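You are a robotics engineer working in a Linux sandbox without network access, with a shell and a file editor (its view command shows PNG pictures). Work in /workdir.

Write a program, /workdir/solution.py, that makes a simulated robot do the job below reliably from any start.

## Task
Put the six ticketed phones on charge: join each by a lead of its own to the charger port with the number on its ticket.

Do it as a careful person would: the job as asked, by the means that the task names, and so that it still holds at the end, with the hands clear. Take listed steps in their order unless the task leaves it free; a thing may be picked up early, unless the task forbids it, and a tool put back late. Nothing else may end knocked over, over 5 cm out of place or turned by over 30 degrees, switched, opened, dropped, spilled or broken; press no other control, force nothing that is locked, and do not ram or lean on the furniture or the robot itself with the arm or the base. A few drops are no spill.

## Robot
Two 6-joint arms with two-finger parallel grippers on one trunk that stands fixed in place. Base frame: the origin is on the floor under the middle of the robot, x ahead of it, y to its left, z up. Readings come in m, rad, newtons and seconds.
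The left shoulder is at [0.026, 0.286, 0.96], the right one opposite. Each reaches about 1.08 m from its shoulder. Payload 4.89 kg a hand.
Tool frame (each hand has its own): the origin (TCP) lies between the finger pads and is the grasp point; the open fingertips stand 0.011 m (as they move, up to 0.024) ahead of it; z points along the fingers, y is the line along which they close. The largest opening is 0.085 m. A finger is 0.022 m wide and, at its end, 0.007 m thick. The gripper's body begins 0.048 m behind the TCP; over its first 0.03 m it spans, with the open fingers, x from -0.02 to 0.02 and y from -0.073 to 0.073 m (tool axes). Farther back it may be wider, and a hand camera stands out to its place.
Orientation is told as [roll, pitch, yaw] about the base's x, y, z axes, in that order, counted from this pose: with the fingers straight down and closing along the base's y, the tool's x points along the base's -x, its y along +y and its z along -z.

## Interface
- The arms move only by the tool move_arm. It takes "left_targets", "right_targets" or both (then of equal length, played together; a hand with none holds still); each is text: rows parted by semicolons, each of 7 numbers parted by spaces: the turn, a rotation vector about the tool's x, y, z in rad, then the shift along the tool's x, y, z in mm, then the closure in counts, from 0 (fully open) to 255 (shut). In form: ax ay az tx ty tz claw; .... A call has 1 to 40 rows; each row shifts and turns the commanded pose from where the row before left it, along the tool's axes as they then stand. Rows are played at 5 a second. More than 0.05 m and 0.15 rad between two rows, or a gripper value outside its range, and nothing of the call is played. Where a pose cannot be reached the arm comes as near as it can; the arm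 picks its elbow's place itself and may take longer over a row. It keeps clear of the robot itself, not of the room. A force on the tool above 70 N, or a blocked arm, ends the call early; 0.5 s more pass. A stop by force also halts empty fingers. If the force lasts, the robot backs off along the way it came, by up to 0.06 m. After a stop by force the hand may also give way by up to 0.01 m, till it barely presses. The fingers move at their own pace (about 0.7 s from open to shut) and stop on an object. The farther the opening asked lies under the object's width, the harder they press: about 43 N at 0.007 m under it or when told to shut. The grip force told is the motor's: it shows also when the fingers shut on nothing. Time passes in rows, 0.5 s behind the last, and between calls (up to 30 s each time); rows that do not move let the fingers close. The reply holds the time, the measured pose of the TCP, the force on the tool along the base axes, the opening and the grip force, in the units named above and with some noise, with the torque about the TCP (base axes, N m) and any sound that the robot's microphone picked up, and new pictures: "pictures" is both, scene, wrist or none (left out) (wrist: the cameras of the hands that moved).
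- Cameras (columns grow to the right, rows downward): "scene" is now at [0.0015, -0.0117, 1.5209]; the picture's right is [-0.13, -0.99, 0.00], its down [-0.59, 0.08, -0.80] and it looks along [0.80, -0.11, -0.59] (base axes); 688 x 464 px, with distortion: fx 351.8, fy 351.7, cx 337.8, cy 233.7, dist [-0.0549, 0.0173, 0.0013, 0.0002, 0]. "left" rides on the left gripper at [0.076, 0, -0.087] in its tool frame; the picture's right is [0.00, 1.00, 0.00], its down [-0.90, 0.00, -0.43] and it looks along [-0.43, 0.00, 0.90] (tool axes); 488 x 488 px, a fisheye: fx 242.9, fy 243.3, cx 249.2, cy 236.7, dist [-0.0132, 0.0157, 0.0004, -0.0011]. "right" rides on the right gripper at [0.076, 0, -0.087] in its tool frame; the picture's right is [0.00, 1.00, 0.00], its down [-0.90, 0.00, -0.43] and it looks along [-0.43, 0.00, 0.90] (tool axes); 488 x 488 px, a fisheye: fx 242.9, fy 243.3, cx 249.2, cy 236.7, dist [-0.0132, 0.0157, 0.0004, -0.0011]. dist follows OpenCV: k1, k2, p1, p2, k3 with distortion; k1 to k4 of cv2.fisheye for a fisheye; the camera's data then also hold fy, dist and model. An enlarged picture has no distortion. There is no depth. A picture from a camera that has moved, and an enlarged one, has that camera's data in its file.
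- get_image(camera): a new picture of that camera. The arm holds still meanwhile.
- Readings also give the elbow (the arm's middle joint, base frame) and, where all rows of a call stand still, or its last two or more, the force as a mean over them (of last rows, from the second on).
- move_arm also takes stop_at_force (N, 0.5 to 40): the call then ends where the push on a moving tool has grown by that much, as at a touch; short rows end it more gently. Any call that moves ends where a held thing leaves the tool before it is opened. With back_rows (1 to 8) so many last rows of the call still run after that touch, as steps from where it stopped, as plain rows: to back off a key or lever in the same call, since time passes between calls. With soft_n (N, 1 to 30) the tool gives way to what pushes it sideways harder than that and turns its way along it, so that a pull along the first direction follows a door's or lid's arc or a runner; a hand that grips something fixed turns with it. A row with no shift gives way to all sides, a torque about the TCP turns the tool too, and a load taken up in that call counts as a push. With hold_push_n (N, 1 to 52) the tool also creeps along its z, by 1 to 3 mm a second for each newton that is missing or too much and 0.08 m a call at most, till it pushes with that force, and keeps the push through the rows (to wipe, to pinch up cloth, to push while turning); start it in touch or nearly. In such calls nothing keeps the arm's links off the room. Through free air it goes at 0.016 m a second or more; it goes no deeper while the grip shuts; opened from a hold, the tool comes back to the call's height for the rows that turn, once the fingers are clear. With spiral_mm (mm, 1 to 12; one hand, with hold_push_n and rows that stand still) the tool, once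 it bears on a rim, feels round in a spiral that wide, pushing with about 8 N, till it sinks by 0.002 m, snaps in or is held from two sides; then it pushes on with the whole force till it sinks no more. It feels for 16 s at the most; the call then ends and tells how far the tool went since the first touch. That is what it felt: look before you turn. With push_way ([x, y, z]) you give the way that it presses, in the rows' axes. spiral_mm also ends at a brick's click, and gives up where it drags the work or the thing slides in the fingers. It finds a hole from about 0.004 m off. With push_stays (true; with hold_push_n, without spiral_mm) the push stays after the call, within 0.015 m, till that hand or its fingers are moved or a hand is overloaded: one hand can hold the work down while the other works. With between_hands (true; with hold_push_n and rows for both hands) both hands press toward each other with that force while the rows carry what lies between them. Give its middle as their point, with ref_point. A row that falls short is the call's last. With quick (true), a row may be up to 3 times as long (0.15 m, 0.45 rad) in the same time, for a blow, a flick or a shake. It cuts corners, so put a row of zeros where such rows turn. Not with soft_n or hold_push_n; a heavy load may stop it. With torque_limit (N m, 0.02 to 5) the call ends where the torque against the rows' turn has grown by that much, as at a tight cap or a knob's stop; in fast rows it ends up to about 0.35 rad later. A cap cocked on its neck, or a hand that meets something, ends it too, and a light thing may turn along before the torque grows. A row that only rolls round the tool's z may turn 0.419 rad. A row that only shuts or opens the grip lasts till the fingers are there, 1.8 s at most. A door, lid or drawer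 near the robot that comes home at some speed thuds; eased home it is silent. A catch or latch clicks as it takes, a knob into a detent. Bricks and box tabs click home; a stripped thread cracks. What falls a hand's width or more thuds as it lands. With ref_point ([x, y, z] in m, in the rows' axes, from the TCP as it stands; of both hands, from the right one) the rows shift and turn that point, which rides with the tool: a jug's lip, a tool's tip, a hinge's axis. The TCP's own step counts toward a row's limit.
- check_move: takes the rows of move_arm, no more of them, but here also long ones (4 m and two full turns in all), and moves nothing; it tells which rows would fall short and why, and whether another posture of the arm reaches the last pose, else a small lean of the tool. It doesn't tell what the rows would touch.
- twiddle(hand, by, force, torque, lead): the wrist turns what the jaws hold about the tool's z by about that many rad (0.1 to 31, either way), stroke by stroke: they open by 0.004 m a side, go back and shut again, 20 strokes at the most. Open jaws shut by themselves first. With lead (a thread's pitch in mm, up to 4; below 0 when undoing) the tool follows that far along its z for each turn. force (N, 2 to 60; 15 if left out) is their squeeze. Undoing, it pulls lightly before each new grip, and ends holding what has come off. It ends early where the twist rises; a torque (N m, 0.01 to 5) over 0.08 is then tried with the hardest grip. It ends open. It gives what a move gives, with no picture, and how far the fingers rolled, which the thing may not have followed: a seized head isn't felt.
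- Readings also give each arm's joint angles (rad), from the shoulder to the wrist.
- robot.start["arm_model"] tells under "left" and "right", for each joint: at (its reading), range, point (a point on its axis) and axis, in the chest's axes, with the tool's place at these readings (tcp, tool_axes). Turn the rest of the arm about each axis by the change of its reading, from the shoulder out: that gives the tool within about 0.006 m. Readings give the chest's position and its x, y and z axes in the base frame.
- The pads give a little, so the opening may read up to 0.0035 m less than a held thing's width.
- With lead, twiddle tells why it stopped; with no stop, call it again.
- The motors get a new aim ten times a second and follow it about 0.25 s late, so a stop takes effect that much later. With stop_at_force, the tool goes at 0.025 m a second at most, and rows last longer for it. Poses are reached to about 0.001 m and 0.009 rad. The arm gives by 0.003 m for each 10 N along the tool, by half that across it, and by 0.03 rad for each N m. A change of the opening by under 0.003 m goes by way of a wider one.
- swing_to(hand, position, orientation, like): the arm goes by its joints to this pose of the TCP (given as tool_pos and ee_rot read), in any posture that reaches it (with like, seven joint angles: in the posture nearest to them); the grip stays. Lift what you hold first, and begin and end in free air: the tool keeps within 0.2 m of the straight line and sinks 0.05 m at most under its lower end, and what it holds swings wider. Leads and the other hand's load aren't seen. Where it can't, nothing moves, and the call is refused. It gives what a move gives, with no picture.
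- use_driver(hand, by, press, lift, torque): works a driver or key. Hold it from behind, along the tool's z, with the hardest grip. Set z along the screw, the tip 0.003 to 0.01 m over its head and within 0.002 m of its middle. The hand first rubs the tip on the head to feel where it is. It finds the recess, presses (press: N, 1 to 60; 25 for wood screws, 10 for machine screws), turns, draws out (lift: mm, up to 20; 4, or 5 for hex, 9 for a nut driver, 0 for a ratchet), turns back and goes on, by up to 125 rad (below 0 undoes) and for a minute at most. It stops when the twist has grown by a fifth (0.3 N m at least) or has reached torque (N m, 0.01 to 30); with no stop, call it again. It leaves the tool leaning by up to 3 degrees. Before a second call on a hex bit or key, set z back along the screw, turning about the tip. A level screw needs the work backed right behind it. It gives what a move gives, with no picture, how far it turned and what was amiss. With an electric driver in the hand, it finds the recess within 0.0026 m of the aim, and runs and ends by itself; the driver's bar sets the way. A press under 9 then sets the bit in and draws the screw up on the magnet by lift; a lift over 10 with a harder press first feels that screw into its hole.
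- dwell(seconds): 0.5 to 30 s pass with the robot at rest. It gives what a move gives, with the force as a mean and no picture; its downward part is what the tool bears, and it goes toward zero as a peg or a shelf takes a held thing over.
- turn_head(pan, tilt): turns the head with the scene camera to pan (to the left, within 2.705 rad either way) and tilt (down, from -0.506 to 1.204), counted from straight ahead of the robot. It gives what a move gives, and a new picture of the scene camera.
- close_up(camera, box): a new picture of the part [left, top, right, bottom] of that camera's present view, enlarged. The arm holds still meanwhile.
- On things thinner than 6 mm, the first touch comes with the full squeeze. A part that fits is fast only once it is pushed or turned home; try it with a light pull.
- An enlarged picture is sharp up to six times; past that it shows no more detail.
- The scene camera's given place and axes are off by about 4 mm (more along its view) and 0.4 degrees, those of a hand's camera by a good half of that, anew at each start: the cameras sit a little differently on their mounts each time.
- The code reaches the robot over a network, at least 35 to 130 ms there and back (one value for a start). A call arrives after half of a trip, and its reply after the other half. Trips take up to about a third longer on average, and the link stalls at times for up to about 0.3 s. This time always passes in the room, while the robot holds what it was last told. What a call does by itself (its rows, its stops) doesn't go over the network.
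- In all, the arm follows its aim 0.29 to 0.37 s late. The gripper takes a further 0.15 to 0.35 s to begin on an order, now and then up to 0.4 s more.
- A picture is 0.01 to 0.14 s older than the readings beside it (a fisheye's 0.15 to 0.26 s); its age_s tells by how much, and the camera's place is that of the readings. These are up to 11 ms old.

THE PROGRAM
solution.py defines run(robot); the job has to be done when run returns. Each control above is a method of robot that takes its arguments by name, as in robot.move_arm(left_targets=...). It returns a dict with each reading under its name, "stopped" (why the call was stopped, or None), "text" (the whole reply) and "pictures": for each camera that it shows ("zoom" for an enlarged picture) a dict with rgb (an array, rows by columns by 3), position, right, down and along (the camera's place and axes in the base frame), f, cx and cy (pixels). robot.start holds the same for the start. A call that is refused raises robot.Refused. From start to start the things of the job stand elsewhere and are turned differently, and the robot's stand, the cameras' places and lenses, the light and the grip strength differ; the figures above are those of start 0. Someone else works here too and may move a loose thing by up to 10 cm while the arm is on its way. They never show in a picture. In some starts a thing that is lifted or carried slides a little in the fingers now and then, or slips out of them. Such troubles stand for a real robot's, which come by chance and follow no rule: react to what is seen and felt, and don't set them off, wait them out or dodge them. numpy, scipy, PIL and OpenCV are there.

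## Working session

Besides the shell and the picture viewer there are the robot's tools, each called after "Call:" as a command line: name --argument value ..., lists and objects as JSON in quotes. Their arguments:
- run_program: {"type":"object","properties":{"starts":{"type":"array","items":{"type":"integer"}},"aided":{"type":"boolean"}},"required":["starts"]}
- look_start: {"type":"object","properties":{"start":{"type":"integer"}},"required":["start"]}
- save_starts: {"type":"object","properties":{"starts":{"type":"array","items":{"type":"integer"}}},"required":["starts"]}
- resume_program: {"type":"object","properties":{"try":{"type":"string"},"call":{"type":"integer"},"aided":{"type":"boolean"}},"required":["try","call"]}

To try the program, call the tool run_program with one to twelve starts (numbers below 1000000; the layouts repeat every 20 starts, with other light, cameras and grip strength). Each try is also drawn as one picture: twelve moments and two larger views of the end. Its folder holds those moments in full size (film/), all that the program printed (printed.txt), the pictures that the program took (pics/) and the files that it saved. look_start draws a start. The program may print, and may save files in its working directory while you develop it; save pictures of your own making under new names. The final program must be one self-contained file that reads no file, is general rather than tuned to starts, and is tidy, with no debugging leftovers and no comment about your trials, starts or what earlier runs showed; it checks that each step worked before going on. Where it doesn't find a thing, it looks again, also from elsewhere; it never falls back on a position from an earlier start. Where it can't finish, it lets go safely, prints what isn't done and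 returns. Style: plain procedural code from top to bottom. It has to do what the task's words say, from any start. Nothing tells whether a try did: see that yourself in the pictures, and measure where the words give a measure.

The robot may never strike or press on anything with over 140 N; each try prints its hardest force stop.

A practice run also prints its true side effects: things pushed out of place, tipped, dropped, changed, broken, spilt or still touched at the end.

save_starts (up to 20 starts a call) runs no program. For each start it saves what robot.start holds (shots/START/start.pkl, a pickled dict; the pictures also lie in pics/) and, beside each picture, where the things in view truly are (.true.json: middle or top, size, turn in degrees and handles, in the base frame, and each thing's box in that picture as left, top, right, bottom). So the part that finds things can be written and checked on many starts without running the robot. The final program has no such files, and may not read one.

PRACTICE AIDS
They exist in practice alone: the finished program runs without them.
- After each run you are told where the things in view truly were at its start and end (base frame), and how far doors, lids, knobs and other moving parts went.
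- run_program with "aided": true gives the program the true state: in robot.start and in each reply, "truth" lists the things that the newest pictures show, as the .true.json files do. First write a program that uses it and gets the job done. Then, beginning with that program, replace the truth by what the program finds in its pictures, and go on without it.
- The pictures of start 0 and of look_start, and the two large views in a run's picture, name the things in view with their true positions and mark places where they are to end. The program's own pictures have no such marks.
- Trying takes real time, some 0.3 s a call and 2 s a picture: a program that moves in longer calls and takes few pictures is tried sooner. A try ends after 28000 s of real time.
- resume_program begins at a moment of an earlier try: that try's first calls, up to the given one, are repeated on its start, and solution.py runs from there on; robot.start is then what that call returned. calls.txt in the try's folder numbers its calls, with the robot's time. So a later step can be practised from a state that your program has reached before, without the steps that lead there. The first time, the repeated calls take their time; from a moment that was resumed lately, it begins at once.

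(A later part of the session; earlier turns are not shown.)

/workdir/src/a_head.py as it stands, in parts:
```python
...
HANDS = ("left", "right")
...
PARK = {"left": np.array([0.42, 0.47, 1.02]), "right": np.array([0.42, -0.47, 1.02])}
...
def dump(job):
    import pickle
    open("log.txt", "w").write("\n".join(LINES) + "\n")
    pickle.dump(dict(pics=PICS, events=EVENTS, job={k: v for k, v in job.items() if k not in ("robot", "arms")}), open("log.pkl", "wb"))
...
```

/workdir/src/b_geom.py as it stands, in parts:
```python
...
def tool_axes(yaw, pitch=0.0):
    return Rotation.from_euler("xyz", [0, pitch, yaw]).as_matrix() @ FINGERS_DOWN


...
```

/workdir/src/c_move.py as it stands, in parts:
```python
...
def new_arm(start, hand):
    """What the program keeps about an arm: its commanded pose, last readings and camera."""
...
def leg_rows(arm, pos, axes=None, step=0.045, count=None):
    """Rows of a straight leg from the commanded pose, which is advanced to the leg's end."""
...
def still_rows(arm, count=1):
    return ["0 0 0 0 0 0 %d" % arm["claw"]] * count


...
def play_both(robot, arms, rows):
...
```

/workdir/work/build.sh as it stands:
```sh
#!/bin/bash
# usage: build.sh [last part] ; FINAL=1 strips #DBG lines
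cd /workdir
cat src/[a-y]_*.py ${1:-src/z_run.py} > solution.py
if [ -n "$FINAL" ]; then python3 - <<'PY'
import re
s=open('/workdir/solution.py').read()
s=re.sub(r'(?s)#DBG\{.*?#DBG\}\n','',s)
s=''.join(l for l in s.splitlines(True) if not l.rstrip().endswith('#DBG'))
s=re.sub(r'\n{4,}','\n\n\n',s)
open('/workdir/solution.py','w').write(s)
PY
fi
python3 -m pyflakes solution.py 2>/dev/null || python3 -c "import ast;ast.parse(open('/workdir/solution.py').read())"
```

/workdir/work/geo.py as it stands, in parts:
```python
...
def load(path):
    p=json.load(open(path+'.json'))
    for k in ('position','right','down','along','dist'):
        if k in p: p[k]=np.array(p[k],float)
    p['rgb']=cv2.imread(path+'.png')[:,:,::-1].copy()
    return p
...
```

View /workdir/runs/007_start0/film.png

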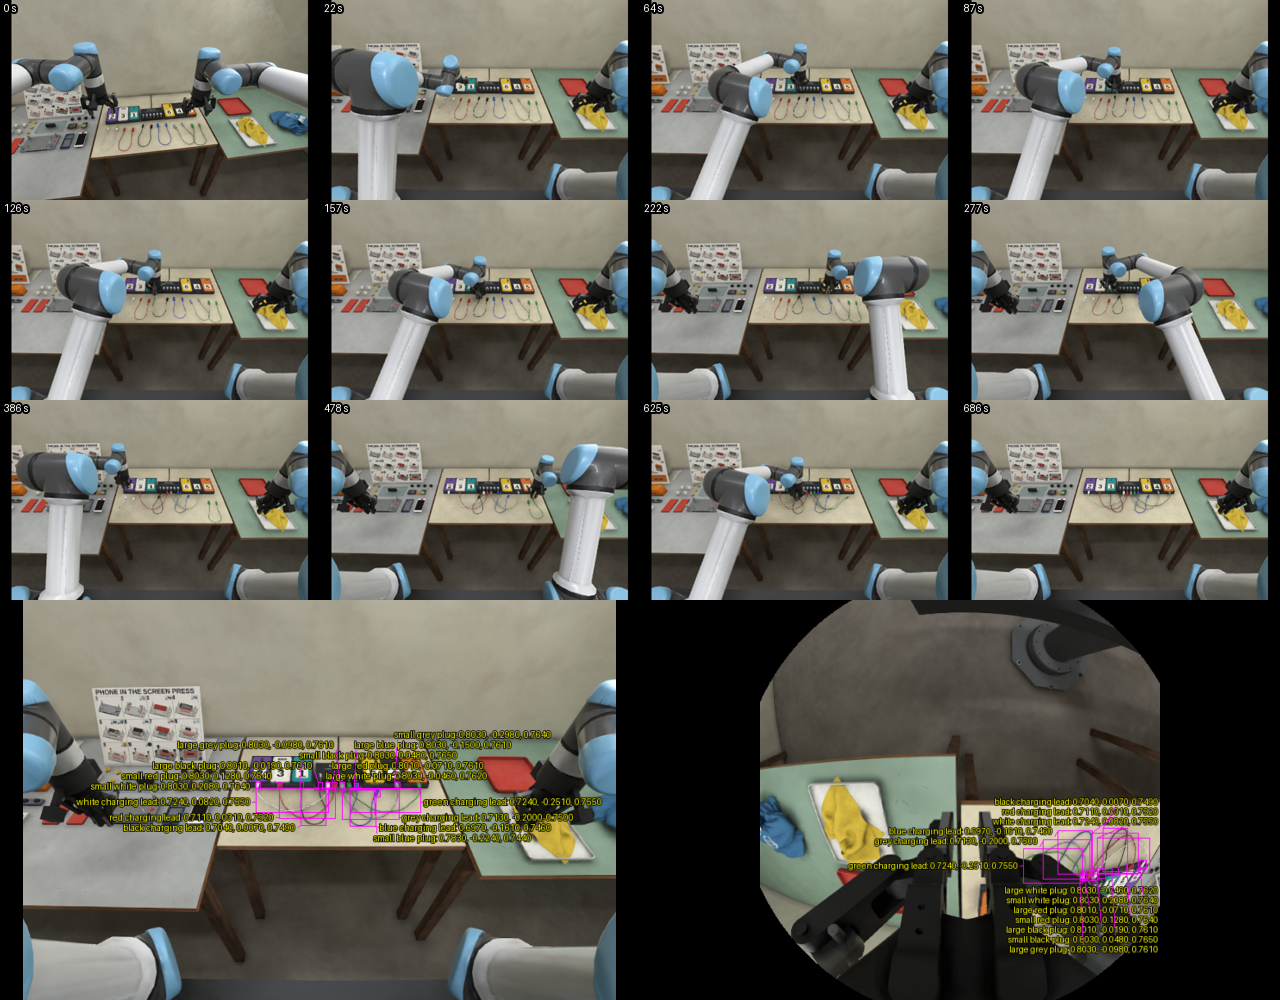

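```bash
cd /workdir && sed -n '/look 18/,/look 21/p;/look 33/,/look 48/p' runs/007_start0/log.txt | cut -c1-150; python3 - <<'E'
import pickle
d=pickle.load(open('runs/007_start0/log.pkl','rb'))
P=[e for e in d['events'] if e[0]=='push']
for e in (P[0],P[4]): print(e[1][:1500]); print('----')
E
```

```text
look 18 black small [('small', 0.94, 1.29), ('large', 0.4, 0.31)]
GRIP black small left [-50.09  73.58   3.25] -0.24 {'shift': -0.005, 'lift': 0.0011, 'true': 1.0, 'cost': 0.0}
  mv l 66.50 [-2.25  0.11  0.76] [-6.   -2.   -0.21] [0.7, -1.0, 0.7] 19.30  
  mv l 68.20 [-0.95 -3.89  0.26] [-3.    1.   -0.09] [0.3, -0.6, 0.6] 19.30  
grasp [-0.95 -3.89  0.26]
  mv l 69.20 [0.1 0.2 0.1] [ 0.  0. -0.] [-0.1, 0.6, -0.4] 19.30  
  mv l 70.30 [ 2.15 -1.    0.66] [ 0.  0. -0.] [0.1, -0.3, -0.5] 19.30  
  mv l 71.70 [-0.98  1.68  0.9 ] [ 3.  -2.  -0.2] [0.8, -0.3, -0.7] 19.30  
look 19 black small [('small', 0.95, 1.3)]
GRIP black small left [-50.16  73.42   3.25] -0.23 {'shift': -0.005, 'lift': 0.0042, 'true': 0.0, 'cost': 15.0}
  mv l 74.30 [-2.69 -1.77 -0.87] [ 5.    3.   -1.03] [-0.3, -0.4, 0.5] 19.30  
spot [-39.06 101.15   3.25] 20.91
  mv l 75.90 [ 3.64  1.24 -0.04] [-3.    2.   -0.86] [0.5, 0.2, -0.4] 19.30  
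  mv l 77.60 [0.64 0.34 0.26] [ 0.    0.01 -2.  ] [0.3, -0.6, 0.1] 19.30  
grasp [0.64 0.34 0.26]
  mv l 79.00 [0.32 0.07 0.23] [ 0.  0. -1.] [0.8, -1.0, -0.1] 12.30  
opening 12.30 43.30
  mv l 80.00 [ 0.01  0.15 -0.25] [ 0.    0.   -0.67] [0.4, 0.6, -0.3] 12.30  
  mv l 81.50 [-1.13  0.33  0.06] [ 5.   -1.99  2.98] [-0.5, 0.6, 0.3] 12.30  
  mv l 82.70 [ 0.07  0.53 -0.29] [ 4.   -1.59  3.38] [0.5, -0.6, 0.2] 12.30  
  mv l 84.50 [ 0.07  0.63 -0.29] [ 3.34 -1.33  2.82] [0.1, 0.1, 0.9] 12.30  
  mv l 86.20 [ 0.06  0.52 -0.24] [ 2.78 -1.1   2.35] [-0.1, -0.3, 0.5] 19.20  
  mv l 87.40 [-0.35  0.44 -1.24] [ 2.32 -0.92  1.96] [-1.1, 0.2, -0.5] 19.20  
  mv l 88.80 [-1.65  2.31 -2.1 ] [-4.   -2.01  4.97] [0.2, 0.4, 0.0] 19.20  
look 21 black small [('small', 0.95, 1.29)]
look 33 black large [('large', 0.94, 1.2)]
GRIP black large right [-64.29  14.74   4.  ] -0.24 {'shift': -0.005, 'lift': 0.0011, 'true': 1.0, 'cost': 0.0}
  mv r 192.70 [1.49 1.47 1.06] [-1.   2.  -2.2] [-0.8, 0.5, -0.7] 23.30  
  mv r 194.40 [-1.21  0.67  2.06] [-0.5  1.  -1.1] [0.2, -0.4, -0.7] 23.30  
grasp [-1.21  0.67  2.06]
  mv r 195.80 [-0.9   0.44  1.47] [-0.33  0.67 -0.73] [0.1, -0.6, -0.2] 15.90  
opening 15.90 43.30
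  mv r 197.90 [0.57 0.27 1.66] [ 2.01 -5.    3.98] [-0.2, -0.4, 0.6] 15.90  
  mv r 199.60 [-0.03 -1.13  0.71] [ 2.01 -5.    3.98] [0.2, 0.4, -1.1] 15.90  
  mv r 200.60 [-0.03  0.15  0.54] [ 1.67 -4.16  3.32] [-0.1, -0.5, 0.5] 15.90  
before [13.92 -1.1  -0.35]
  mv r 203.40 [14.88 -1.07 -0.05] [4.38 6.54 4.74] [-8.6, -2.8, -0.4] 15.90  ['heard: snap']
pushed [-0.75  0.2   0.22] 
  mv r 205.20 [ 0.1 -0.1  0. ] [0. 0. 0.] [-0.2, 0.0, -0.1] 19.90  
  mv r 206.30 [3.5  2.   1.46] [-0.   -9.    0.04] [0.0, 0.0, 1.1] 19.90  
  mv r 207.70 [-0.52 -0.49 -0.49] [-2.    3.   -1.02] [0.0, -0.2, 0.5] 19.90  
  mv r 210.00 [ 0.54 -0.25 -1.79] [-3.    2.01 -3.66] [0.4, 0.2, -1.0] 19.90  
look 36 blue small [('small', 0.98, 1.32)]
GRIP blue small right [-59.92 -92.56   3.25] -0.01 {'shift': -0.005, 'lift': 0.0011, 'true': 1.0, 'cost': 0.0}
  mv r 212.00 [-0.84 -1.81 -1.34] [-5.    0.01 -3.33] [-0.5, 0.7, -0.6] 19.90  
  mv r 213.80 [ 0.36 -0.71  0.56] [-2.75  2.   -2.49] [-0.5, 0.4, 0.5] 19.90  
grasp [ 0.36 -0.71  0.56]
  mv r 215.20 [ 0.29 -0.57  0.54] [-2.2  1.6 -2. ] [1.4, -0.2, 0.4] 12.60  
opening 12.60 42.70
  mv r 217.10 [-0.14  0.97  0.16] [-2.   -0.    2.97] [0.8, 0.2, -1.2] 12.60  
  mv r 218.70 [ 0.56 -0.03  0.46] [3.   2.   2.97] [0.1, -0.6, 0.0] 12.60  
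before [10.99  0.12 -0.85]
  mv r 221.40 [13.66  0.07 -1.22] [ 6.47 13.68  4.43] [-11.5, -2.4, 0.1] 12.60  ['heard: snap']
pushed [-1.94  0.13  0.81] 
  mv r 223.20 [-0.1 -0.1  0. ] [ 0. -0.  0.] [0.7, 0.3, 0.1] 16.50  
  mv r 224.40 [3.4  1.   1.96] [ -8.95 -17.02  -8.96] [0.1, 0.1, -0.5] 16.50  
  mv r 225.90 [-0.14 -1.59  0.81] [6.99 5.01 3.96] [0.2, 0.7, 0.3] 16.50  
  mv r 228.10 [-1.1   1.27 -2.49] [ 5.   -2.01 -3.33] [1.0, 0.3, 0.2] 23.10  
look 39 blue large [('large', 0.98, 1.29)]
GRIP blue large right [-58.42 -33.3    4.  ] 0.12 {'shift': -0.005, 'lift': 0.0011, 'true': 1.0, 'cost': 0.0}
  mv r 230.00 [ 0.58 -1.8   2.16] [-4.99 -2.02  6.19] [-0.4, -0.4, 0.5] 23.10  
  mv r 231.70 [2.58 0.4  0.26] [-1.5   0.99  3.1 ] [-0.4, 0.0, 0.4] 23.10  
grasp [2.58 0.4  0.26]
  mv r 233.10 [1.82 0.36 0.27] [-1.    0.66  2.07] [0.3, 0.2, -0.9] 15.90  
opening 15.90 42.50
  mv r 234.90 [-0.16  0.27  0.46] [-4.99  4.02 -6.02] [-0.7, 0.5, -0.8] 15.90  
  mv r 236.50 [ 0.74 -0.53 -0.4 ] [-3.01  4.    2.98] [0.1, -0.8, 0.0] 15.90  
before [13.34  0.48  0.01]
  mv r 239.30 [14.62 -0.45 -0.63] [-3.51 11.33  2.5 ] [-9.4, -0.7, 2.6] 15.90  ['heard: snap']
pushed [-0.49  0.47  0.32] 
  mv r 241.50 [ 0.  -0.1  0.1] [ 1.03  2.01 -1.99] [0.4, -0.2, 0.0] 19.50  
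  mv r 242.80 [1.8  0.1  0.26] [ -1.   -10.    -0.03] [1.0, -0.1, -0.7] 19.50  
  mv r 244.20 [2.55 1.41 1.81] [ 5.   -7.    0.99] [0.2, -0.6, -0.4] 19.50  
  mv r 247.90 [-2.8 -2.1 -1.8] [-5. -2. -0.] [-0.4, 0.5, 0.7] 19.50  
  mv l 251.70 [-1.02  6.86 -6.3 ] [-2.99  5.01 -5.53] [-0.9, -0.3, -0.3] 19.00  
look 42 red small [('small', 0.98, 1.32)]
GRIP red small left [-66.49 202.66   3.25] -0.19 {'shift': -0.005, 'lift': 0.0011, 'true': 1.0, 'cost': 0.0}
  mv l 253.90 [ 1.33 -0.6   0.96] [-4.    3.    0.14] [-0.2, -0.6, 0.1] 19.00  
  mv l 255.70 [ 1.83 -0.5   0.26] [-2.    3.5   0.08] [-0.1, 0.8, -0.6] 19.00  
grasp [ 1.83 -0.5   0.26]
  mv l 257.20 [ 1.12 -0.33  0.17] [-1.33  2.33  0.05] [-0.3, -0.6, 0.3] 12.30  
opening 12.30 42.70
  mv l 259.00 [-0.29 -0.01 -1.54] [ 3.   -3.    2.98] [0.4, -0.3, 0.4] 12.30  
  mv l 260.50 [-0.39 -1.01  0.01] [ 3.   -3.    2.98] [0.3, 0.1, 0.4] 12.30  
  mv l 261.50 [-0.13 -1.13  0.13] [ 1.5  -2.5   2.48] [-0.5, 0.7, -0.1] 12.30  
before [11.63  0.26 -0.52]
  mv l 264.40 [13.39 -1.34 -0.79] [-0.76 14.92  2.06] [-11.9, 1.5, 0.7] 12.30  ['heard: snap']
pushed [-1.5   0.63  0.43] 
  mv l 266.10 [-0.1  0.1  0. ] [ 0. -0. -0.] [0.2, -0.8, 0.4] 16.60  
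  mv l 267.40 [3.9  0.6  2.76] [ -0. -18.   0.] [-0.2, 0.3, 0.4] 16.60  
  mv l 268.80 [-0.51  0.89 -1.9 ] [-0.01  5.    2.97] [0.4, -0.7, 0.2] 16.60  
  mv l 272.40 [-1.7 -4.6 -0.1] [3. 2. 2.] [0.3, 0.5, 0.3] 16.60  
  mv r 276.60 [ 2.65 -2.15 -4.49] [ 3.   -0.01 -5.87] [0.4, 0.1, 0.1] 22.90  
look 45 red large [('large', 0.98, 1.28)]
GRIP red large right [-77.48 143.28   4.  ] -0.19 {'shift': -0.005, 'lift': 0.0011, 'true': 1.0, 'cost': 0.0}
  mv r 278.40 [0.96 0.   2.16] [ 3.   -2.    2.14] [0.1, 0.2, 0.4] 22.90  
  mv r 280.20 [-2.44  2.    0.66] [1.5  1.   1.06] [0.1, 0.1, -0.2] 22.90  
grasp [-2.44  2.    0.66]
  mv r 281.50 [0.  0.  0.1] [-0.  0.  0.] [-0.2, -0.2, 0.7] 16.00  
opening 16.00 43.20
  mv r 284.10 [-0.38  0.97 -0.04] [-0.01  5.    3.97] [-0.4, -0.2, 1.0] 16.00  
  mv r 285.70 [ 0.52  0.47 -0.2 ] [-7.   -2.01  2.97] [0.8, 0.3, -0.2] 16.00  
before [13.44 -0.6  -0.21]
  mv r 288.50 [ 5.49  0.85 -0.25] [-5.22 12.52 -4.71] [-13.3, 0.8, -0.1] 16.00  
pushed [ 8.64 -1.15 -0.  ] 
  mv r 289.70 [ 4.26 -1.19  0.  ] [ -0.05 -12.06   8.92] [0.1, -0.4, -0.5] 16.00  
  mv r 290.70 [-0.78  1.17  0.7 ] [ 2.   -0.01 -5.03] [0.0, 0.2, 0.3] 16.00  
  mv r 291.60 [-0.09 -0.15  0.74] [-0.   -0.   -1.51] [0.5, -0.2, -0.3] 16.00  
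before [14.48  0.72 -2.6 ]
  mv r 294.40 [13.64  0.1  -1.3 ] [ 3.01 11.   -1.04] [-8.1, -1.4, 0.4] 16.00  ['heard: snap']
pushed [ 1.02  0.6  -0.71] 
  mv r 296.10 [ 0.  -0.1  0. ] [-2.  0. -0.] [0.4, -0.4, -0.1] 19.70  
  mv r 297.30 [ 2.   -1.9   3.36] [-0.   -9.    0.02] [0.6, -0.5, -0.6] 19.70  
  mv r 298.70 [0.23 0.81 0.81] [ 4.01 -2.99  3.98] [0.0, -0.1, 0.0] 19.70  
  mv r 301.10 [-1.36  3.79 -3.89] [ 2.   -2.   -2.13] [0.4, 0.1, 0.0] 19.70  
look 48 grey small [('small', 0.96, 1.28)]
time: 203.4
left_tool_pos: [0.4179, 0.4663, 1.0221]
left_ee_rot: [0.002, -0.002, -0.002]
left_force: [-1.0, -0.3, -0.1]
left_mean force: [0.04, -0.03, 0.03]
left_moment: [0.02, 0.01, 0.01]
left_opening: 0.019
left_grip_force: 0.0
left_joint angles: [-0.508, -0.349, 0.0, 2.166, 1.819, 1.571, -0.51]
left_elbow: [-0.0634, 0.342, 1.3606]
right_tool_pos: [0.7971, -0.0193, 0.7847]
right_ee_rot: [-0.005, 0.005, -0.005]
right_force: [-8.6, -2.8, -0.4]
right_mean force: [-7.47, -2.57, 0.81]
right_moment: [-0.09, 0.21, -0.02]
right_opening: 0.0159
right_grip_force: 42.8
right_joint angles: [0.339, 1.042, 0.0, 0.915, 1.95, 1.574, 0.344]
right_elbow: [0.4022, -0.291, 1.178]
right joints allow a turn about the tool's z of: [2.618, -3.316]
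chest position: [-0.0002, -0.0001, 0.9601]
chest axes: [[1.0, 0.0, 0.0002], [0.0, 1.0, 0.0001], [-0.0002, -0.0001, 1.0]]
head pan, tilt: [0.0, 0.801]
heard: snap
----
time: 288.5
left_tool_pos: [0.4181, 0.4654, 1.02]
left_ee_rot: [0.0, 0.005, -0.002]
left_force: [-0.1, 0.9, -0.2]
left_mean force: [0.02, -0.09, 0.07]
left_moment: [-0.01, 0.05, 0.01]
left_opening: 0.0166
left_grip_force: 0.0
left_joint angles: [-0.504, -0.342, 0.0, 2.166, 1.819, 1.573, -0.506]
left_elbow: [-0.0628, 0.3463, 1.3623]
right_tool_pos: [0.7866, -0.0703, 0.7836]
right_ee_rot: [0.007, 0.012, 0.005]
right_force: [-13.3, 0.8, -0.1]
right_mean force: [-12.43, -0.53, 1.56]
right_moment: [0.02, 0.25, 0.06]
right_opening: 0.016
right_grip_force: 42.6
right_joint angles: [0.279, 0.96, 0.0, 1.08, 2.03, 1.562, 0.274]
right_elbow: [0.3913, -0.319, 1.2021]
right joints allow a turn about the tool's z of: [2.793, -3.316]
chest position: [-0.0003, -0.0, 0.9601]
chest axes: [[1.0, 0.0, 0.0003], [0.0, 1.0, 0.0], [-0.0003, 0.0, 1.0]]
head pan, tilt: [0.0, 0.801]
----
```

```bash
cd /workdir && grep -v "  mv" runs/007_start6/log.txt | sed -n '26,200p' | grep -v "^look" | cut -c1-150 | sed "s/'shift': //; s/'lift': //; s/'true': //; s/'cost': //" | awk '/^GRIP/{printf "\n"} {printf "%s | ", $0}' | sed 's/  */ /g' | cut -c1-420; sed -n 1,60p runs/007_start0/calls.txt | tail -8; head -c 600 runs/007_start0/printed.txt
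```

```text
GRIP red small left [-113.82 112.91 3.25] -0.16 {-0.002, 0.0011, 1.0, 9.5} | grasp [-1.39 0.86 -0.37] | opening 12.40 32.00 | before [12.62 0.06 0.27] | pushed [ 5.07 -0.01 -1.5 ] | before [11.22 0.09 -2.33] | pushed [ 5. 0.31 -2.58] | before [12.11 -0. 0.69] | pushed [ 5.03 0.6 -0.46] | before [11.7 -2.27 -0.11] | pushed [ 5.18 -1.54 -1.29] | before [11.91 1.25 0.06] | pushed [ 4.74 1.71 -1.29] | before [11.86 0.46 
GRIP red small left [-107.85 111.64 3.25] -0.46 {-0.005, 0.0042, 0.0, 16.15} | spot [-45.13 124.97 3.25] 28.38 | grasp [-1.04 1.23 -0.97] | opening 12.50 32.20 | 
GRIP red small left [-45.6 124.99 3.25] 0.03 {-0.002, 0.0011, 1.0, 1.5} | spot [-61.64 75.75 3.25] 36.65 | grasp [-0.76 -0.21 -0.27] | opening 12.40 31.80 | before [11.28 -0.39 -0.6 ] | pushed [1.94 0.44 0.04] | before [13.13 0.15 -1.69] | pushed [ 2.05 -0.19 -0.15] | before [13.03 1.01 1.58] | pushed [1.07 0.12 0.91] | before [11.87 -1.51 0.09] | pushed [ 0.24 -0.37 0.92] | 
GRIP red large right [-110.76 35.91 4. ] -0.71 {-0.005, 0.0011, 1.0, 0.0} | grasp [ 0.18 0.31 -0.77] | opening 16.10 32.20 | before [13.62 0.85 0.09] | pushed [-0.34 0.3 -0.05] | 
GRIP blue small right [-102.4 -81.2 3.25] 0.24 {-0.005, 0.0011, 1.0, 0.0} | grasp [ 0.22 -0.04 0.13] | opening 12.60 31.40 | before [11.53 -0.5 -0.78] | pushed [-2.41 0.45 1.19] | 
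GRIP blue large right [-117.63 -26.27 4. ] 0.63 {-0.005, 0.0011, 1.0, 0.0} | grasp [-0.04 -0.68 0.63] | opening 15.90 31.40 | before [13.79 -0.66 -0.73] | pushed [-0.34 0.35 -0.09] | 
GRIP black small left [-20.68 173.64 3.25] -0.11 {-0.005, 0.0011, 1.0, 0.0} | grasp [-0.19 1.09 -0.07] | opening 12.30 32.30 | before [11.24 0.04 -0.78] | pushed [-2.1 0.33 0.5 ] | 
GRIP grey small right [ -39.99 -183.91 3.25] 0.11 {-0.005, 0.0011, 1.0, 0.0} | grasp [0.69 0.76 2.43] | opening 12.30 32.10 | before [10.25 -0.32 0.47] | pushed [-0.95 0.63 0.62] | 
GRIP white small left [-121.43 229.51 3.25] -0.01 {-0.005, 0.0011, 1.0, 0.0} | grasp [0.52 0.03 0.13] | opening 12.30 31.90 | before [11.8 0.18 -0.65] | pushed [-1.74 0.33 0.45] | 
GRIP white large right [-117.17 168.71 4. ] -0.79 {-0.009, 0.0011, 1.0, 6.0} | grasp [-0.55 0.98 -0.17] | opening 16.00 31.60 | before [14.6 0.62 -0.3 ] | pushed [7.59 0.79 0.04] | before [14.41 -0.04 -2.99] | pushed [ 2.47 0.42 -0.42] | before [13.63 0.61 1.92] | pushed [8.66 0.04 2.68] | before [13.8 -1.57 -1.09] | pushed [ 8.76 -2.31 -0.22] | before [14.13 1.24 -1.08] | pushed [ 0.46 1.12 -0.47] | 
GRIP green small right [ -67.92 -281.4 3.25] 0.01 {-0.005, 0.0011, 1.0, 0.0} | grasp [0.82 0.35 0.63] | opening 12.10 31.90 | before [11.69 0.09 -0.65] | pushed [-1.29 0.77 0.71] | 
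53 84.5 s move_arm
54 86.2 s move_arm
55 87.4 s move_arm
56 88.8 s move_arm
57 88.9 s close_up
58 91.1 s move_arm
59 91.2 s close_up
60 92.7 s move_arm
```

```bash
cd /workdir && cat > src/z_arm.py <<'E'


def run(robot):
    import pickle
    arms = {hand: new_arm(robot.start, hand) for hand in HANDS}
    play_both(robot, arms, {"left": leg_rows(arms["left"], np.array([0.77, 0.08, 0.86]), tool_axes(0)), "right": leg_rows(arms["right"], PARK["right"], tool_axes(0))})
    arm = arms["left"]
    P0 = np.array([0.77, 0.08, 0.86])
    arm["pos"], arm["axes"] = P0.copy(), tool_axes(0)
    out = []
    def go(tag, p, n=None, still=0, **kw):
        r = robot.move_arm(left_targets=";".join(leg_rows(arm, p, count=n) + still_rows(arm, still)), **kw)
        out.append((tag, np.array(p), r["time"], r["left_tool_pos"], r["left_ee_rot"], r["left_joint angles"]))
    for axis in (1, 2, 0):
        e = np.eye(3)[axis]
        for k in list(range(1, 11)) + list(range(9, -1, -1)):
            go("step%d" % axis, P0 + e * 0.001 * k)
    for d in ([0, 0, 1], [0, 0, 1], [0, 0, 1], [0, 1, 0], [0, 1, 0], [0, -1, 0], [0, -1, 0], [-1, 0, 0], [-1, 0, 0], [1, 0, 0], [1, 0, 0], [0, 0, -1]):
        go("out", P0 + 0.03 * np.array(d))
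        go("back%s" % d, P0, 2)
    go("still", P0, 1, 8)
    for d in ([0, 0, 1], [0, 0, 1], [0, 1, 0], [0, -1, 0], [-1, 0, 0], [1, 0, 0]):
        go("out", P0 + 0.012 * np.array(d))
        go("slow%s" % d, P0, 8)
    for d in ([0, 0, 1], [0, 0, 1], [0, 1, 0], [0, -1, 0]):
        go("out", P0 + 0.012 * np.array(d))
        go("saf%s" % d, P0, 4, stop_at_force=5)
    pickle.dump((out, robot.start["arm_model"]), open("arm.pkl", "wb"))
E
work/build.sh src/z_arm.py
```

```text
(no output)
```

Call:
run_program --starts '[0,1]'

```text
start 0: the program ran to its end; ended at 120 s after 106 calls; force stops 0; side effects: none; picture: runs/008_start0/film.png
truly, at the start (base frame, m): white charging lead middle [0.663, 0.22, 0.742]; large white plug middle [0.756, 0.17, 0.744], turned -102.0 degrees; small white plug middle [0.767, 0.229, 0.743], turned -102.0 degrees; red charging lead middle [0.643, 0.106, 0.742]; large red plug middle [0.737, 0.058, 0.744], turned -100.0 degrees; small red plug middle [0.747, 0.118, 0.743], turned -100.0 degrees; black charging lead middle [0.658, -0.017, 0.742]; large black plug middle [0.75, -0.07, 0.744], turned -104.0 degrees; small black plug middle [0.763, -0.011, 0.743], turned -104.0 degrees; blue charging lead middle [0.654, -0.146, 0.742]; large blue plug middle [0.755, -0.118, 0.744], turned -91.0 degrees; small blue plug middle [0.753, -0.178, 0.743], turned -91.0 degrees; grey charging lead middle [0.637, -0.292, 0.743]; large grey plug middle [0.727, -0.236, 0.744], turned -73.0 degrees; small grey plug middle [0.74, -0.295, 0.743], turned -74.0 degrees; green charging lead middle [0.62, -0.374, 0.742]
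truly, at the end (base frame, m): white charging lead middle [0.663, 0.22, 0.742]; large white plug middle [0.756, 0.17, 0.744], turned -102.0 degrees; small white plug middle [0.767, 0.229, 0.743], turned -102.0 degrees; red charging lead middle [0.643, 0.106, 0.742]; large red plug middle [0.737, 0.058, 0.744], turned -100.0 degrees; small red plug middle [0.747, 0.118, 0.743], turned -100.0 degrees; black charging lead middle [0.658, -0.017, 0.742]; large black plug middle [0.75, -0.07, 0.744], turned -104.0 degrees; small black plug middle [0.763, -0.011, 0.743], turned -104.0 degrees; blue charging lead middle [0.654, -0.146, 0.742]; large blue plug middle [0.755, -0.118, 0.744], turned -91.0 degrees; small blue plug middle [0.753, -0.178, 0.743], turned -91.0 degrees; grey charging lead middle [0.637, -0.292, 0.743]; large grey plug middle [0.727, -0.236, 0.744], turned -73.0 degrees; small grey plug middle [0.74, -0.295, 0.743], turned -74.0 degrees; green charging lead middle [0.62, -0.374, 0.742]

start 1: the program ran to its end; ended at 115 s after 106 calls; force stops 0; side effects: none; picture: runs/008_start1/film.png
truly, at the start (base frame, m): white charging lead middle [0.511, 0.229, 0.742]; large white plug middle [0.593, 0.163, 0.744], turned -112.0 degrees; small white plug middle [0.615, 0.219, 0.743], turned -112.0 degrees; red charging lead middle [0.471, 0.009, 0.744]; large red plug middle [0.572, 0.04, 0.744], turned -55.0 degrees; small red plug middle [0.539, 0.089, 0.743], turned -56.0 degrees; black charging lead middle [0.455, -0.006, 0.743]; large black plug middle [0.541, -0.066, 0.744], turned -105.0 degrees; small black plug middle [0.559, -0.008, 0.744], turned -107.0 degrees; blue charging lead middle [0.494, -0.143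, 0.742]; large blue plug middle [0.594, -0.11, 0.744], turned -88.0 degrees; small blue plug middle [0.595, -0.17, 0.743], turned -88.0 degrees; grey charging lead middle [0.514, -0.258, 0.743]; large grey plug middle [0.605, -0.218, 0.744], turned -75.0 degrees; small grey plug middle [0.619, -0.276, 0.743], turned -75.0 degrees; green charging lead middle [0.439, -0.25, 0.742]
truly, at the end (base frame, m): white charging lead middle [0.511, 0.229, 0.742]; large white plug middle [0.593, 0.163, 0.744], turned -112.0 degrees; small white plug middle [0.615, 0.219, 0.743], turned -112.0 degrees; red charging lead middle [0.471, 0.009, 0.744]; large red plug middle [0.572, 0.04, 0.744], turned -55.0 degrees; small red plug middle [0.539, 0.089, 0.743], turned -56.0 degrees; black charging lead middle [0.455, -0.006, 0.743]; large black plug middle [0.541, -0.066, 0.744], turned -105.0 degrees; small black plug middle [0.559, -0.008, 0.744], turned -107.0 degrees; blue charging lead middle [0.494, -0.143, 0.742]; large blue plug middle [0.594, -0.11, 0.744], turned -88.0 degrees; small blue plug middle [0.595, -0.17, 0.743], turned -88.0 degrees; grey charging lead middle [0.514, -0.258, 0.743]; large grey plug middle [0.605, -0.218, 0.744], turned -75.0 degrees; small grey plug middle [0.619, -0.276, 0.743], turned -75.0 degrees; green charging lead middle [0.439, -0.25, 0.742]
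```

```bash
cd /workdir && cat > work/arm.py <<'E'
import sys,pickle,numpy as np
np.set_printoptions(suppress=True,linewidth=200,precision=1)
out,model=pickle.load(open(sys.argv[1],'rb'))
q0=np.array(out[0][5]); P0=np.array([.77,.08,.86])
for tag,p,t,pos,rot,q in out:
    if tag=='out': continue
    print('%-15s'%tag,np.round(1000*(p-P0)).astype(int),'err',1000*(np.array(pos)-p),'rot',np.round(1000*np.array(rot)).astype(int),'q',np.round(1000*(np.array(q)-q0)).astype(int)[[0,1,3,4,5,6]])
E
python3 work/arm.py runs/008_start0/arm.pkl
```

```text
step1           [0 1 0] err [1.3 0.5 0.6] rot [0 0 0] q [0 0 0 0 0 0]
step1           [0 2 0] err [1.1 0.4 0.6] rot [0 0 0] q [-2 -2  2  0  0 -2]
step1           [0 3 0] err [0.5 0.4 0.6] rot [0 0 0] q [-3 -6  7  4  0 -3]
step1           [0 4 0] err [ 0.4 -0.5  0.5] rot [0 0 0] q [-3 -6  7  2  0 -3]
step1           [0 5 0] err [ 0.4 -0.4  0.6] rot [0 0 0] q [-5 -6  9  4  0 -3]
step1           [0 6 0] err [-0.5 -0.2  0.6] rot [0 0 0] q [-5 -9 14  5  0 -5]
step1           [0 7 0] err [-0.2 -0.2  0.6] rot [0 0 0] q [-7 -9 16  7  0 -7]
step1           [0 8 0] err [0.2 0.8 0.7] rot [0 0 0] q [ -9 -11  18   7   0  -9]
step1           [0 9 0] err [ 0.3  0.7 -0.4] rot [0 0 0] q [-10 -11  20  10   0 -10]
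step1           [ 0 10  0] err [ 0.3 -0.3 -0.3] rot [0 0 0] q [-10 -11  20  10   0 -10]
step1           [0 9 0] err [ 0.3  0.7 -0.3] rot [0 0 0] q [-10 -11  20  10   0 -10]
step1           [0 8 0] err [ 0.1 -0.5 -0.1] rot [0 0 0] q [-9 -9 18  9  0 -7]
step1           [0 7 0] err [-0.1 -0.3  0.7] rot [0 0 0] q [-7 -9 14  5  0 -7]
step1           [0 6 0] err [-0.3 -0.1  0.5] rot [0 0 0] q [-5 -9 14  5  0 -5]
step1           [0 5 0] err [ 0.5 -1.2  0.4] rot [0 0 0] q [-3 -6  7  2  0 -3]
step1           [0 4 0] err [-0.8 -0.9  0.6] rot [0 0 0] q [-2 -7 11  5  0 -2]
step1           [0 3 0] err [ 0.  -0.1  0.5] rot [0 0 0] q [-2 -4  7  2  0 -2]
step1           [0 2 0] err [ 0.   0.  -0.3] rot [0 0 0] q [-2 -2  6  4  0  0]
step1           [0 1 0] err [ 0.   1.1 -0.1] rot [0 0 0] q [-2 -4  7  4  0 -2]
step1           [0 0 0] err [-0.3  0.3  0.4] rot [0 0 0] q [ 2 -2  4  2  0  2]
step2           [0 0 1] err [0.6 0.2 1.1] rot [0 0 0] q [ 2 -2 -1 -3  0  2]
step2           [0 0 2] err [0.  0.6 0.9] rot [0 0 0] q [ 2 -6  2 -3  0  2]
step2           [0 0 3] err [-1.2  0.8  1.1] rot [0 0 0] q [ 2 -9  6 -3  0  2]
step2           [0 0 4] err [-1.3  0.8 -0.1] rot [0 0 0] q [ 2 -9  4 -3  0  2]
step2           [0 0 5] err [-1.4  0.6 -0.1] rot [0 0 0] q [ 2 -9  4 -5  0  2]
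step2           [0 0 6] err [-0.2  0.5 -0.2] rot [0 0 0] q [ 2 -7 -1 -9  0  2]
step2           [0 0 7] err [-0.2  0.4  0.2] rot [0 0 0] q [  2  -9  -3 -10   0   2]
step2           [0 0 8] err [-1.3 -0.6  0.1] rot [0 0 0] q [  2 -13   0 -12   0   4]
step2           [0 0 9] err [-0.5 -0.3 -0.1] rot [0 0 0] q [  2 -11  -6 -16   0   2]
step2           [ 0  0 10] err [-0.5 -0.5  0.9] rot [0 0 0] q [  2 -13  -8 -19   0   2]
step2           [0 0 9] err [-0.3 -0.4  0.8] rot [0 0 0] q [  2 -11  -6 -17   0   2]
step2           [0 0 8] err [-0.3 -0.5 -0.2] rot [0 0 0] q [  2  -9  -5 -14   0   2]
step2           [0 0 7] err [-0.1  0.6 -0.2] rot [0 0 0] q [  0  -9  -3 -10   0   2]
step2           [0 0 6] err [-0.2  0.5 -0.3] rot [0 0 0] q [ 2 -7 -1 -9  0  2]
step2           [0 0 5] err [-0.2  0.6 -0.3] rot [0 0 0] q [ 2 -7  0 -7  0  2]
step2           [0 0 4] err [-0.1  0.6  0.7] rot [0 0 0] q [ 2 -7  0 -7  0  2]
step2           [0 0 3] err [0.5 0.4 0.4] rot [0 0 0] q [ 0 -4 -3 -7  0  0]
step2           [0 0 2] err [0.7 0.5 0.6] rot [0 0 0] q [ 0 -2 -3 -5  0  0]
step2           [0 0 1] err [ 0.8  0.3 -0.6] rot [0 0 0] q [ 0  0 -1  0  0  0]
step2           [0 0 0] err [0.8 0.3 0.4] rot [0 0 0] q [0 0 0 0 0 0]
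step0           [1 0 0] err [ 0.5 -0.7 -0.4] rot [0 0 0] q [ 2  3 -5 -2  0  2]
step0           [2 0 0] err [-0.5 -0.6 -0.2] rot [0 0 0] q [ 2  3 -5 -2  0  2]
step0           [3 0 0] err [-0.5 -0.7 -0.2] rot [0 0 0] q [ 2  5 -8 -3  0  2]
step0           [4 0 0] err [ 0.9  0.1 -0.1] rot [0 0 0] q [  0  10 -17  -9   0   0]
step0           [5 0 0] err [ 0.9 -0.1 -1.3] rot [0 0 0] q [  0  14 -20  -9   0   0]
step0           [6 0 0] err [ 0.7 -0.1  0. ] rot [0 0 0] q [  0  14 -26 -12   0   0]
step0           [7 0 0] err [ 0.7 -1.3 -0.1] rot [0 0 0] q [  0  17 -31 -16   0   0]
step0           [8 0 0] err [ 0.6 -0.4 -0.1] rot [0 0 0] q [ -2  19 -34 -16   0   0]
step0           [9 0 0] err [ 0.5 -0.5 -0.1] rot [0 0 0] q [ -2  20 -40 -17   0  -2]
step0           [10  0  0] err [-0.2  0.5  0.2] rot [0 0 0] q [ -2  20 -38 -17   0  -2]
step0           [9 0 0] err [0.8 0.4 0.2] rot [0 0 0] q [ -2  20 -38 -17   0  -2]
step0           [8 0 0] err [-0.5 -0.1  0. ] rot [0 0 0] q [  0  15 -29 -12   0   0]
step0           [7 0 0] err [-0.4  0.9  0.1] rot [0 0 0] q [ -2  12 -22 -10   0  -2]
step0           [6 0 0] err [-0.3  0.1 -0.1] rot [0 0 0] q [  0  10 -20  -9   0   0]
step0           [5 0 0] err [-0.1  0.   0.8] rot [0 0 0] q [  0   8 -19 -10   0   0]
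step0           [4 0 0] err [0.7 0.  0.8] rot [0 0 0] q [  0   8 -17  -9   0   0]
step0           [3 0 0] err [0.6 0.3 0.6] rot [0 0 0] q [  0   5 -12  -7   0   0]
step0           [2 0 0] err [0.6 0.3 0.8] rot [0 0 0] q [ 0  3 -8 -5  0  0]
step0           [1 0 0] err [ 0.3 -0.6  1. ] rot [0 0 0] q [ 2  1 -5 -3  0  2]
step0           [0 0 0] err [0.6 0.7 1. ] rot [0 0 0] q [ 0 -2  0  0  0  0]
back[0, 0, 1]   [0 0 0] err [-0.6 -0.7  1.6] rot [0 0 0] q [ 2 -4  2 -2  0  2]
back[0, 0, 1]   [0 0 0] err [-0.4 -0.5  0.7] rot [0 0 0] q [ 2 -2  2 -2  0  2]
back[0, 0, 1]   [0 0 0] err [ 0.1  1.4 -0.1] rot [0 0 0] q [ 0 -2  4  2  0  0]
back[0, 1, 0]   [0 0 0] err [0.8 1.3 0. ] rot [2 0 0] q [0 0 0 0 0 0]
back[0, 1, 0]   [0 0 0] err [1.2 1.  0.2] rot [0 0 0] q [ 0  0 -1 -2  0  0]
back[0, -1, 0]  [0 0 0] err [1.3 1.1 1.2] rot [-2  0  0] q [ 0  0 -3 -2 -2  0]
back[0, -1, 0]  [0 0 0] err [-0.8  0.3  2.4] rot [-2  0  0] q [ 0 -6  4  0 -2  0]
back[-1, 0, 0]  [0 0 0] err [-0.4  1.1 -0.1] rot [0 2 0] q [ 0 -2  4  0  0  0]
back[-1, 0, 0]  [0 0 0] err [-1.1  1.2  1.2] rot [0 2 0] q [ 0 -6  7  0  0  0]
back[1, 0, 0]   [0 0 0] err [0.7 1.3 0. ] rot [ 0 -2  0] q [ 0 -2  2  2  0  0]
back[1, 0, 0]   [0 0 0] err [1.1 1.2 0.4] rot [ 0 -2  0] q [ 0 -2  2  2  0  0]
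back[0, 0, -1]  [0 0 0] err [ 2.3  1.4 -0.1] rot [0 0 0] q [-2  1 -5 -2  0  0]
still           [0 0 0] err [ 2.4  1.2 -0.1] rot [0 0 0] q [ 0  3 -5 -2  0  0]
slow[0, 0, 1]   [0 0 0] err [0.1 0.4 0.6] rot [0 0 0] q [ 2 -2  2  0  0  2]
slow[0, 0, 1]   [0 0 0] err [-0.1 -0.1  1.1] rot [0 0 0] q [ 2 -2  2  0  0  2]
slow[0, 1, 0]   [0 0 0] err [0.8 0.2 0.6] rot [0 0 0] q [ 2  0 -1 -2  0  2]
slow[0, -1, 0]  [0 0 0] err [ 1.6 -0.1  0.7] rot [0 0 0] q [ 2  1 -5 -3  0  2]
slow[-1, 0, 0]  [0 0 0] err [-0.4 -0.6 -0.3] rot [0 0 0] q [2 0 2 2 0 4]
slow[1, 0, 0]   [0 0 0] err [0.7 0.4 0.1] rot [0 0 0] q [0 0 0 0 0 2]
saf[0, 0, 1]    [0 0 0] err [-0.9 -0.4  0.9] rot [0 0 0] q [ 2 -4  4  0  0  2]
saf[0, 0, 1]    [0 0 0] err [ 1.4  0.9 -0.2] rot [0 0 0] q [ 0  1 -1  0  0  0]
saf[0, 1, 0]    [0 0 0] err [1.1 1.1 0.8] rot [0 0 0] q [ 0  0 -1 -2  0  0]
saf[0, -1, 0]   [0 0 0] err [ 0.9  0.5 -0.3] rot [0 0 0] q [0 0 0 0 0 0]
```

```bash
cd /workdir && cat > work/lib.py <<'E'
import sys,pickle,glob,re; sys.path[:0]=['/workdir/work','/workdir']
import numpy as np, cv2
np.set_printoptions(suppress=True,linewidth=200,precision=2)
def run_dir(n,s): return '/workdir/runs/%03d_start%d'%(n,s)
def load_run(d):
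    L=pickle.load(open(d+'/log.pkl','rb')); L['files']=sorted(glob.glob(d+'/pics/*_zoom.png')); return L
def pic_of(L,i):
    p=dict(L['pics'][i]); p['rgb']=cv2.imread(L['files'][i])[:,:,::-1].copy(); return p
def tile(ims,cols,size=244,out='/workdir/work/m.png'):
    ims=[(cv2.resize(np.clip(im,0,255).astype(np.uint8),(size,size),interpolation=cv2.INTER_AREA),t) for im,t in ims]
    W=np.zeros((size*((len(ims)+cols-1)//cols),size*cols,3),np.uint8)
    for k,(im,t) in enumerate(ims):
        im=np.ascontiguousarray(im); cv2.putText(im,t,(2,12),0,0.42,(255,0,255),1,cv2.LINE_AA)
        W[k//cols*size:(k//cols+1)*size,k%cols*size:(k%cols+1)*size]=im
    cv2.imwrite(out,W[:,:,::-1])
E
cat > work/show.py <<'E'
# show.py RUN START kinds(comma) [first last [cols size]]
from lib import *
L=load_run(run_dir(int(sys.argv[1]),int(sys.argv[2]))); kinds=sys.argv[3].split(',')
a,b,cols,size=[int(x) for x in (sys.argv[4:]+['0','999','7','244'][len(sys.argv)-4:])]
ims=[];done=set()
for e in L['events']:
    if (e[0] in kinds or kinds==['all']) and isinstance(e[1],int) and a<=e[1]<=b and e[1] not in done:
        done.add(e[1]); ims.append((pic_of(L,e[1])['rgb'],'%d %s %s'%(e[1],e[0],' '.join(x for x in e[2:4] if isinstance(x,str)))))
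tile(ims,cols,size); print(len(ims))
E
python3 work/show.py 7 0 all 33 90 8 230; grep -v "  mv" runs/007_start0/log.txt | sed -n '120,200p' | grep -v "^look" | cut -c1-150 | sed "s/'shift': //; s/'lift': //; s/'true': //; s/'cost': //" | awk '/^GRIP/{printf "\n"} {printf "%s | ", $0}' | sed 's/  */ /g' | cut -c1-420
```

```text
58
pushed [-0.27 1.19 0.1 ] | 
GRIP white small left [-45.9 314.11 3.25] -0.19 {-0.005, 0.0011, 1.0, 0.0} | grasp [-1.15 1.34 0.96] | opening 12.50 43.40 | before [10.4 -0.45 0.2 ] | pushed [-1.76 0.11 0.4 ] | 
GRIP white large left [-57.82 254.67 4. ] -0.15 {-0.005, 0.0011, 1.0, 0.0} | grasp [-0.15 -0.21 -0.04] | opening 16.00 43.10 | before [13.67 -0.63 -0.01] | pushed [ 2.62 0.1 -0.05] | before [13.87 -0.06 -2.74] | pushed [ 1.62 0.37 -0.78] | before [13.29 -0.39 0.87] | pushed [-0.12 0.52 -0.29] | 
GRIP green small right [ -94.46 -327.97 3.25] -0.11 {-0.005, 0.0011, 1.0, 0.0} | grasp [ 4.24 -0.24 -0.14] | 
GRIP green small right [ -94.49 -327.86 3.25] -0.11 {-0.005, 0.0042, 0.0, 15.0} | spot [ -43.84 -315.05 3.25] 25.24 | grasp [-0.43 -1.25 1.76] | 
GRIP green small right [ -94.66 -327.52 3.25] -0.11 {-0.013, 0.0011, 0.0, 16.0} | spot [ -44.03 -314.85 3.25] 25.24 | grasp [-2.4 -0.15 1.66] | opening 12.60 42.90 | 
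GRIP green small right [ -43.36 -314.99 3.25] 0.01 {-0.013, 0.0011, 0.0, 16.0} | spot [ -38.31 -280.82 3.25] 18.72 | grasp [ 3.38 -1.56 1.26] | opening 12.50 42.70 | 
GRIP green small right [ -39.31 -280.41 3.25] 0.19 {-0.013, 0.0011, 0.0, 16.0} | spot [ -38.29 -317.98 3.25] 20.39 | grasp [-0.96 1.32 -0.64] | opening 12.30 42.30 | 
GRIP green small right [ -40.83 -318.54 3.25] 0.00 {-0.013, 0.0011, 0.0, 16.0} | spot [ -37.69 -284.41 3.25] 21.07 | grasp [0.15 0.51 1.66] | opening 13.00 43.40 | 
GRIP green small right [ -38.83 -283.83 3.25] 0.17 {-0.013, 0.0011, 0.0, 16.0} | spot [ -37.81 -320.24 3.25] 20.45 | grasp [ 2.49 -0.84 -0.64] | opening 12.50 43.30 | 
GRIP green small right [ -37.01 -319.15 3.25] -0.01 {-0.013, 0.0011, 0.0, 16.0} | spot [ -37.67 -285.08 3.25] 25.77 | grasp [1.33 1.35 2.46] | opening 12.60 42.70 | 
GRIP green large right [ -81.79 -268.74 4. ] -0.07 {-0.005, 0.0011, 1.0, 0.0} | grasp [ 0.25 1.03 -0.14] | opening 15.90 42.10 | before [13.68 -0.35 -0.48] | pushed [ 2.59 0.26 -0.13] | before [13.79 -0.7 -2.9 ] | pushed [ 0.39 0.16 -0.63] | 
GRIP black small left [-37.58 73.91 3.25] -0.40 {-0.005, 0.0042, 0.0, 18.75} | spot [-38.52 115.14 3.25] 21.14 | grasp [-0.51 -0.69 8.26] | 
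GRIP black small left [-37.09 74.39 3.25] -0.40 {-0.01, 0.0011, 1.0, 10.5} | grasp [-0.71 -1.43 6.26] | 
GRIP black small left [-35.02 78.22 3.25] -0.36 {-0.018, 0.0011, 0.0, 18.5} | spot [-37.96 119.15 3.25] 21.36 | grasp [3.96 2.17 3.26] | 
GRIP black small left [-34.38 78.64 3.25] -0.36 {-0.026, 0.0011, 0.0, 22.5} | spot [-38.73 120.16 3.25] 22.43 | grasp [ 0.3 -1.09 -0.54] | opening 6.10 40.40 | 
GRIP black small left [-39.89 120.08 3.25] -0.01 {-0.002, 0.0011, 1.0, 1.5} | spot [-38.88 152.99 3.25] 18.94 | 
```

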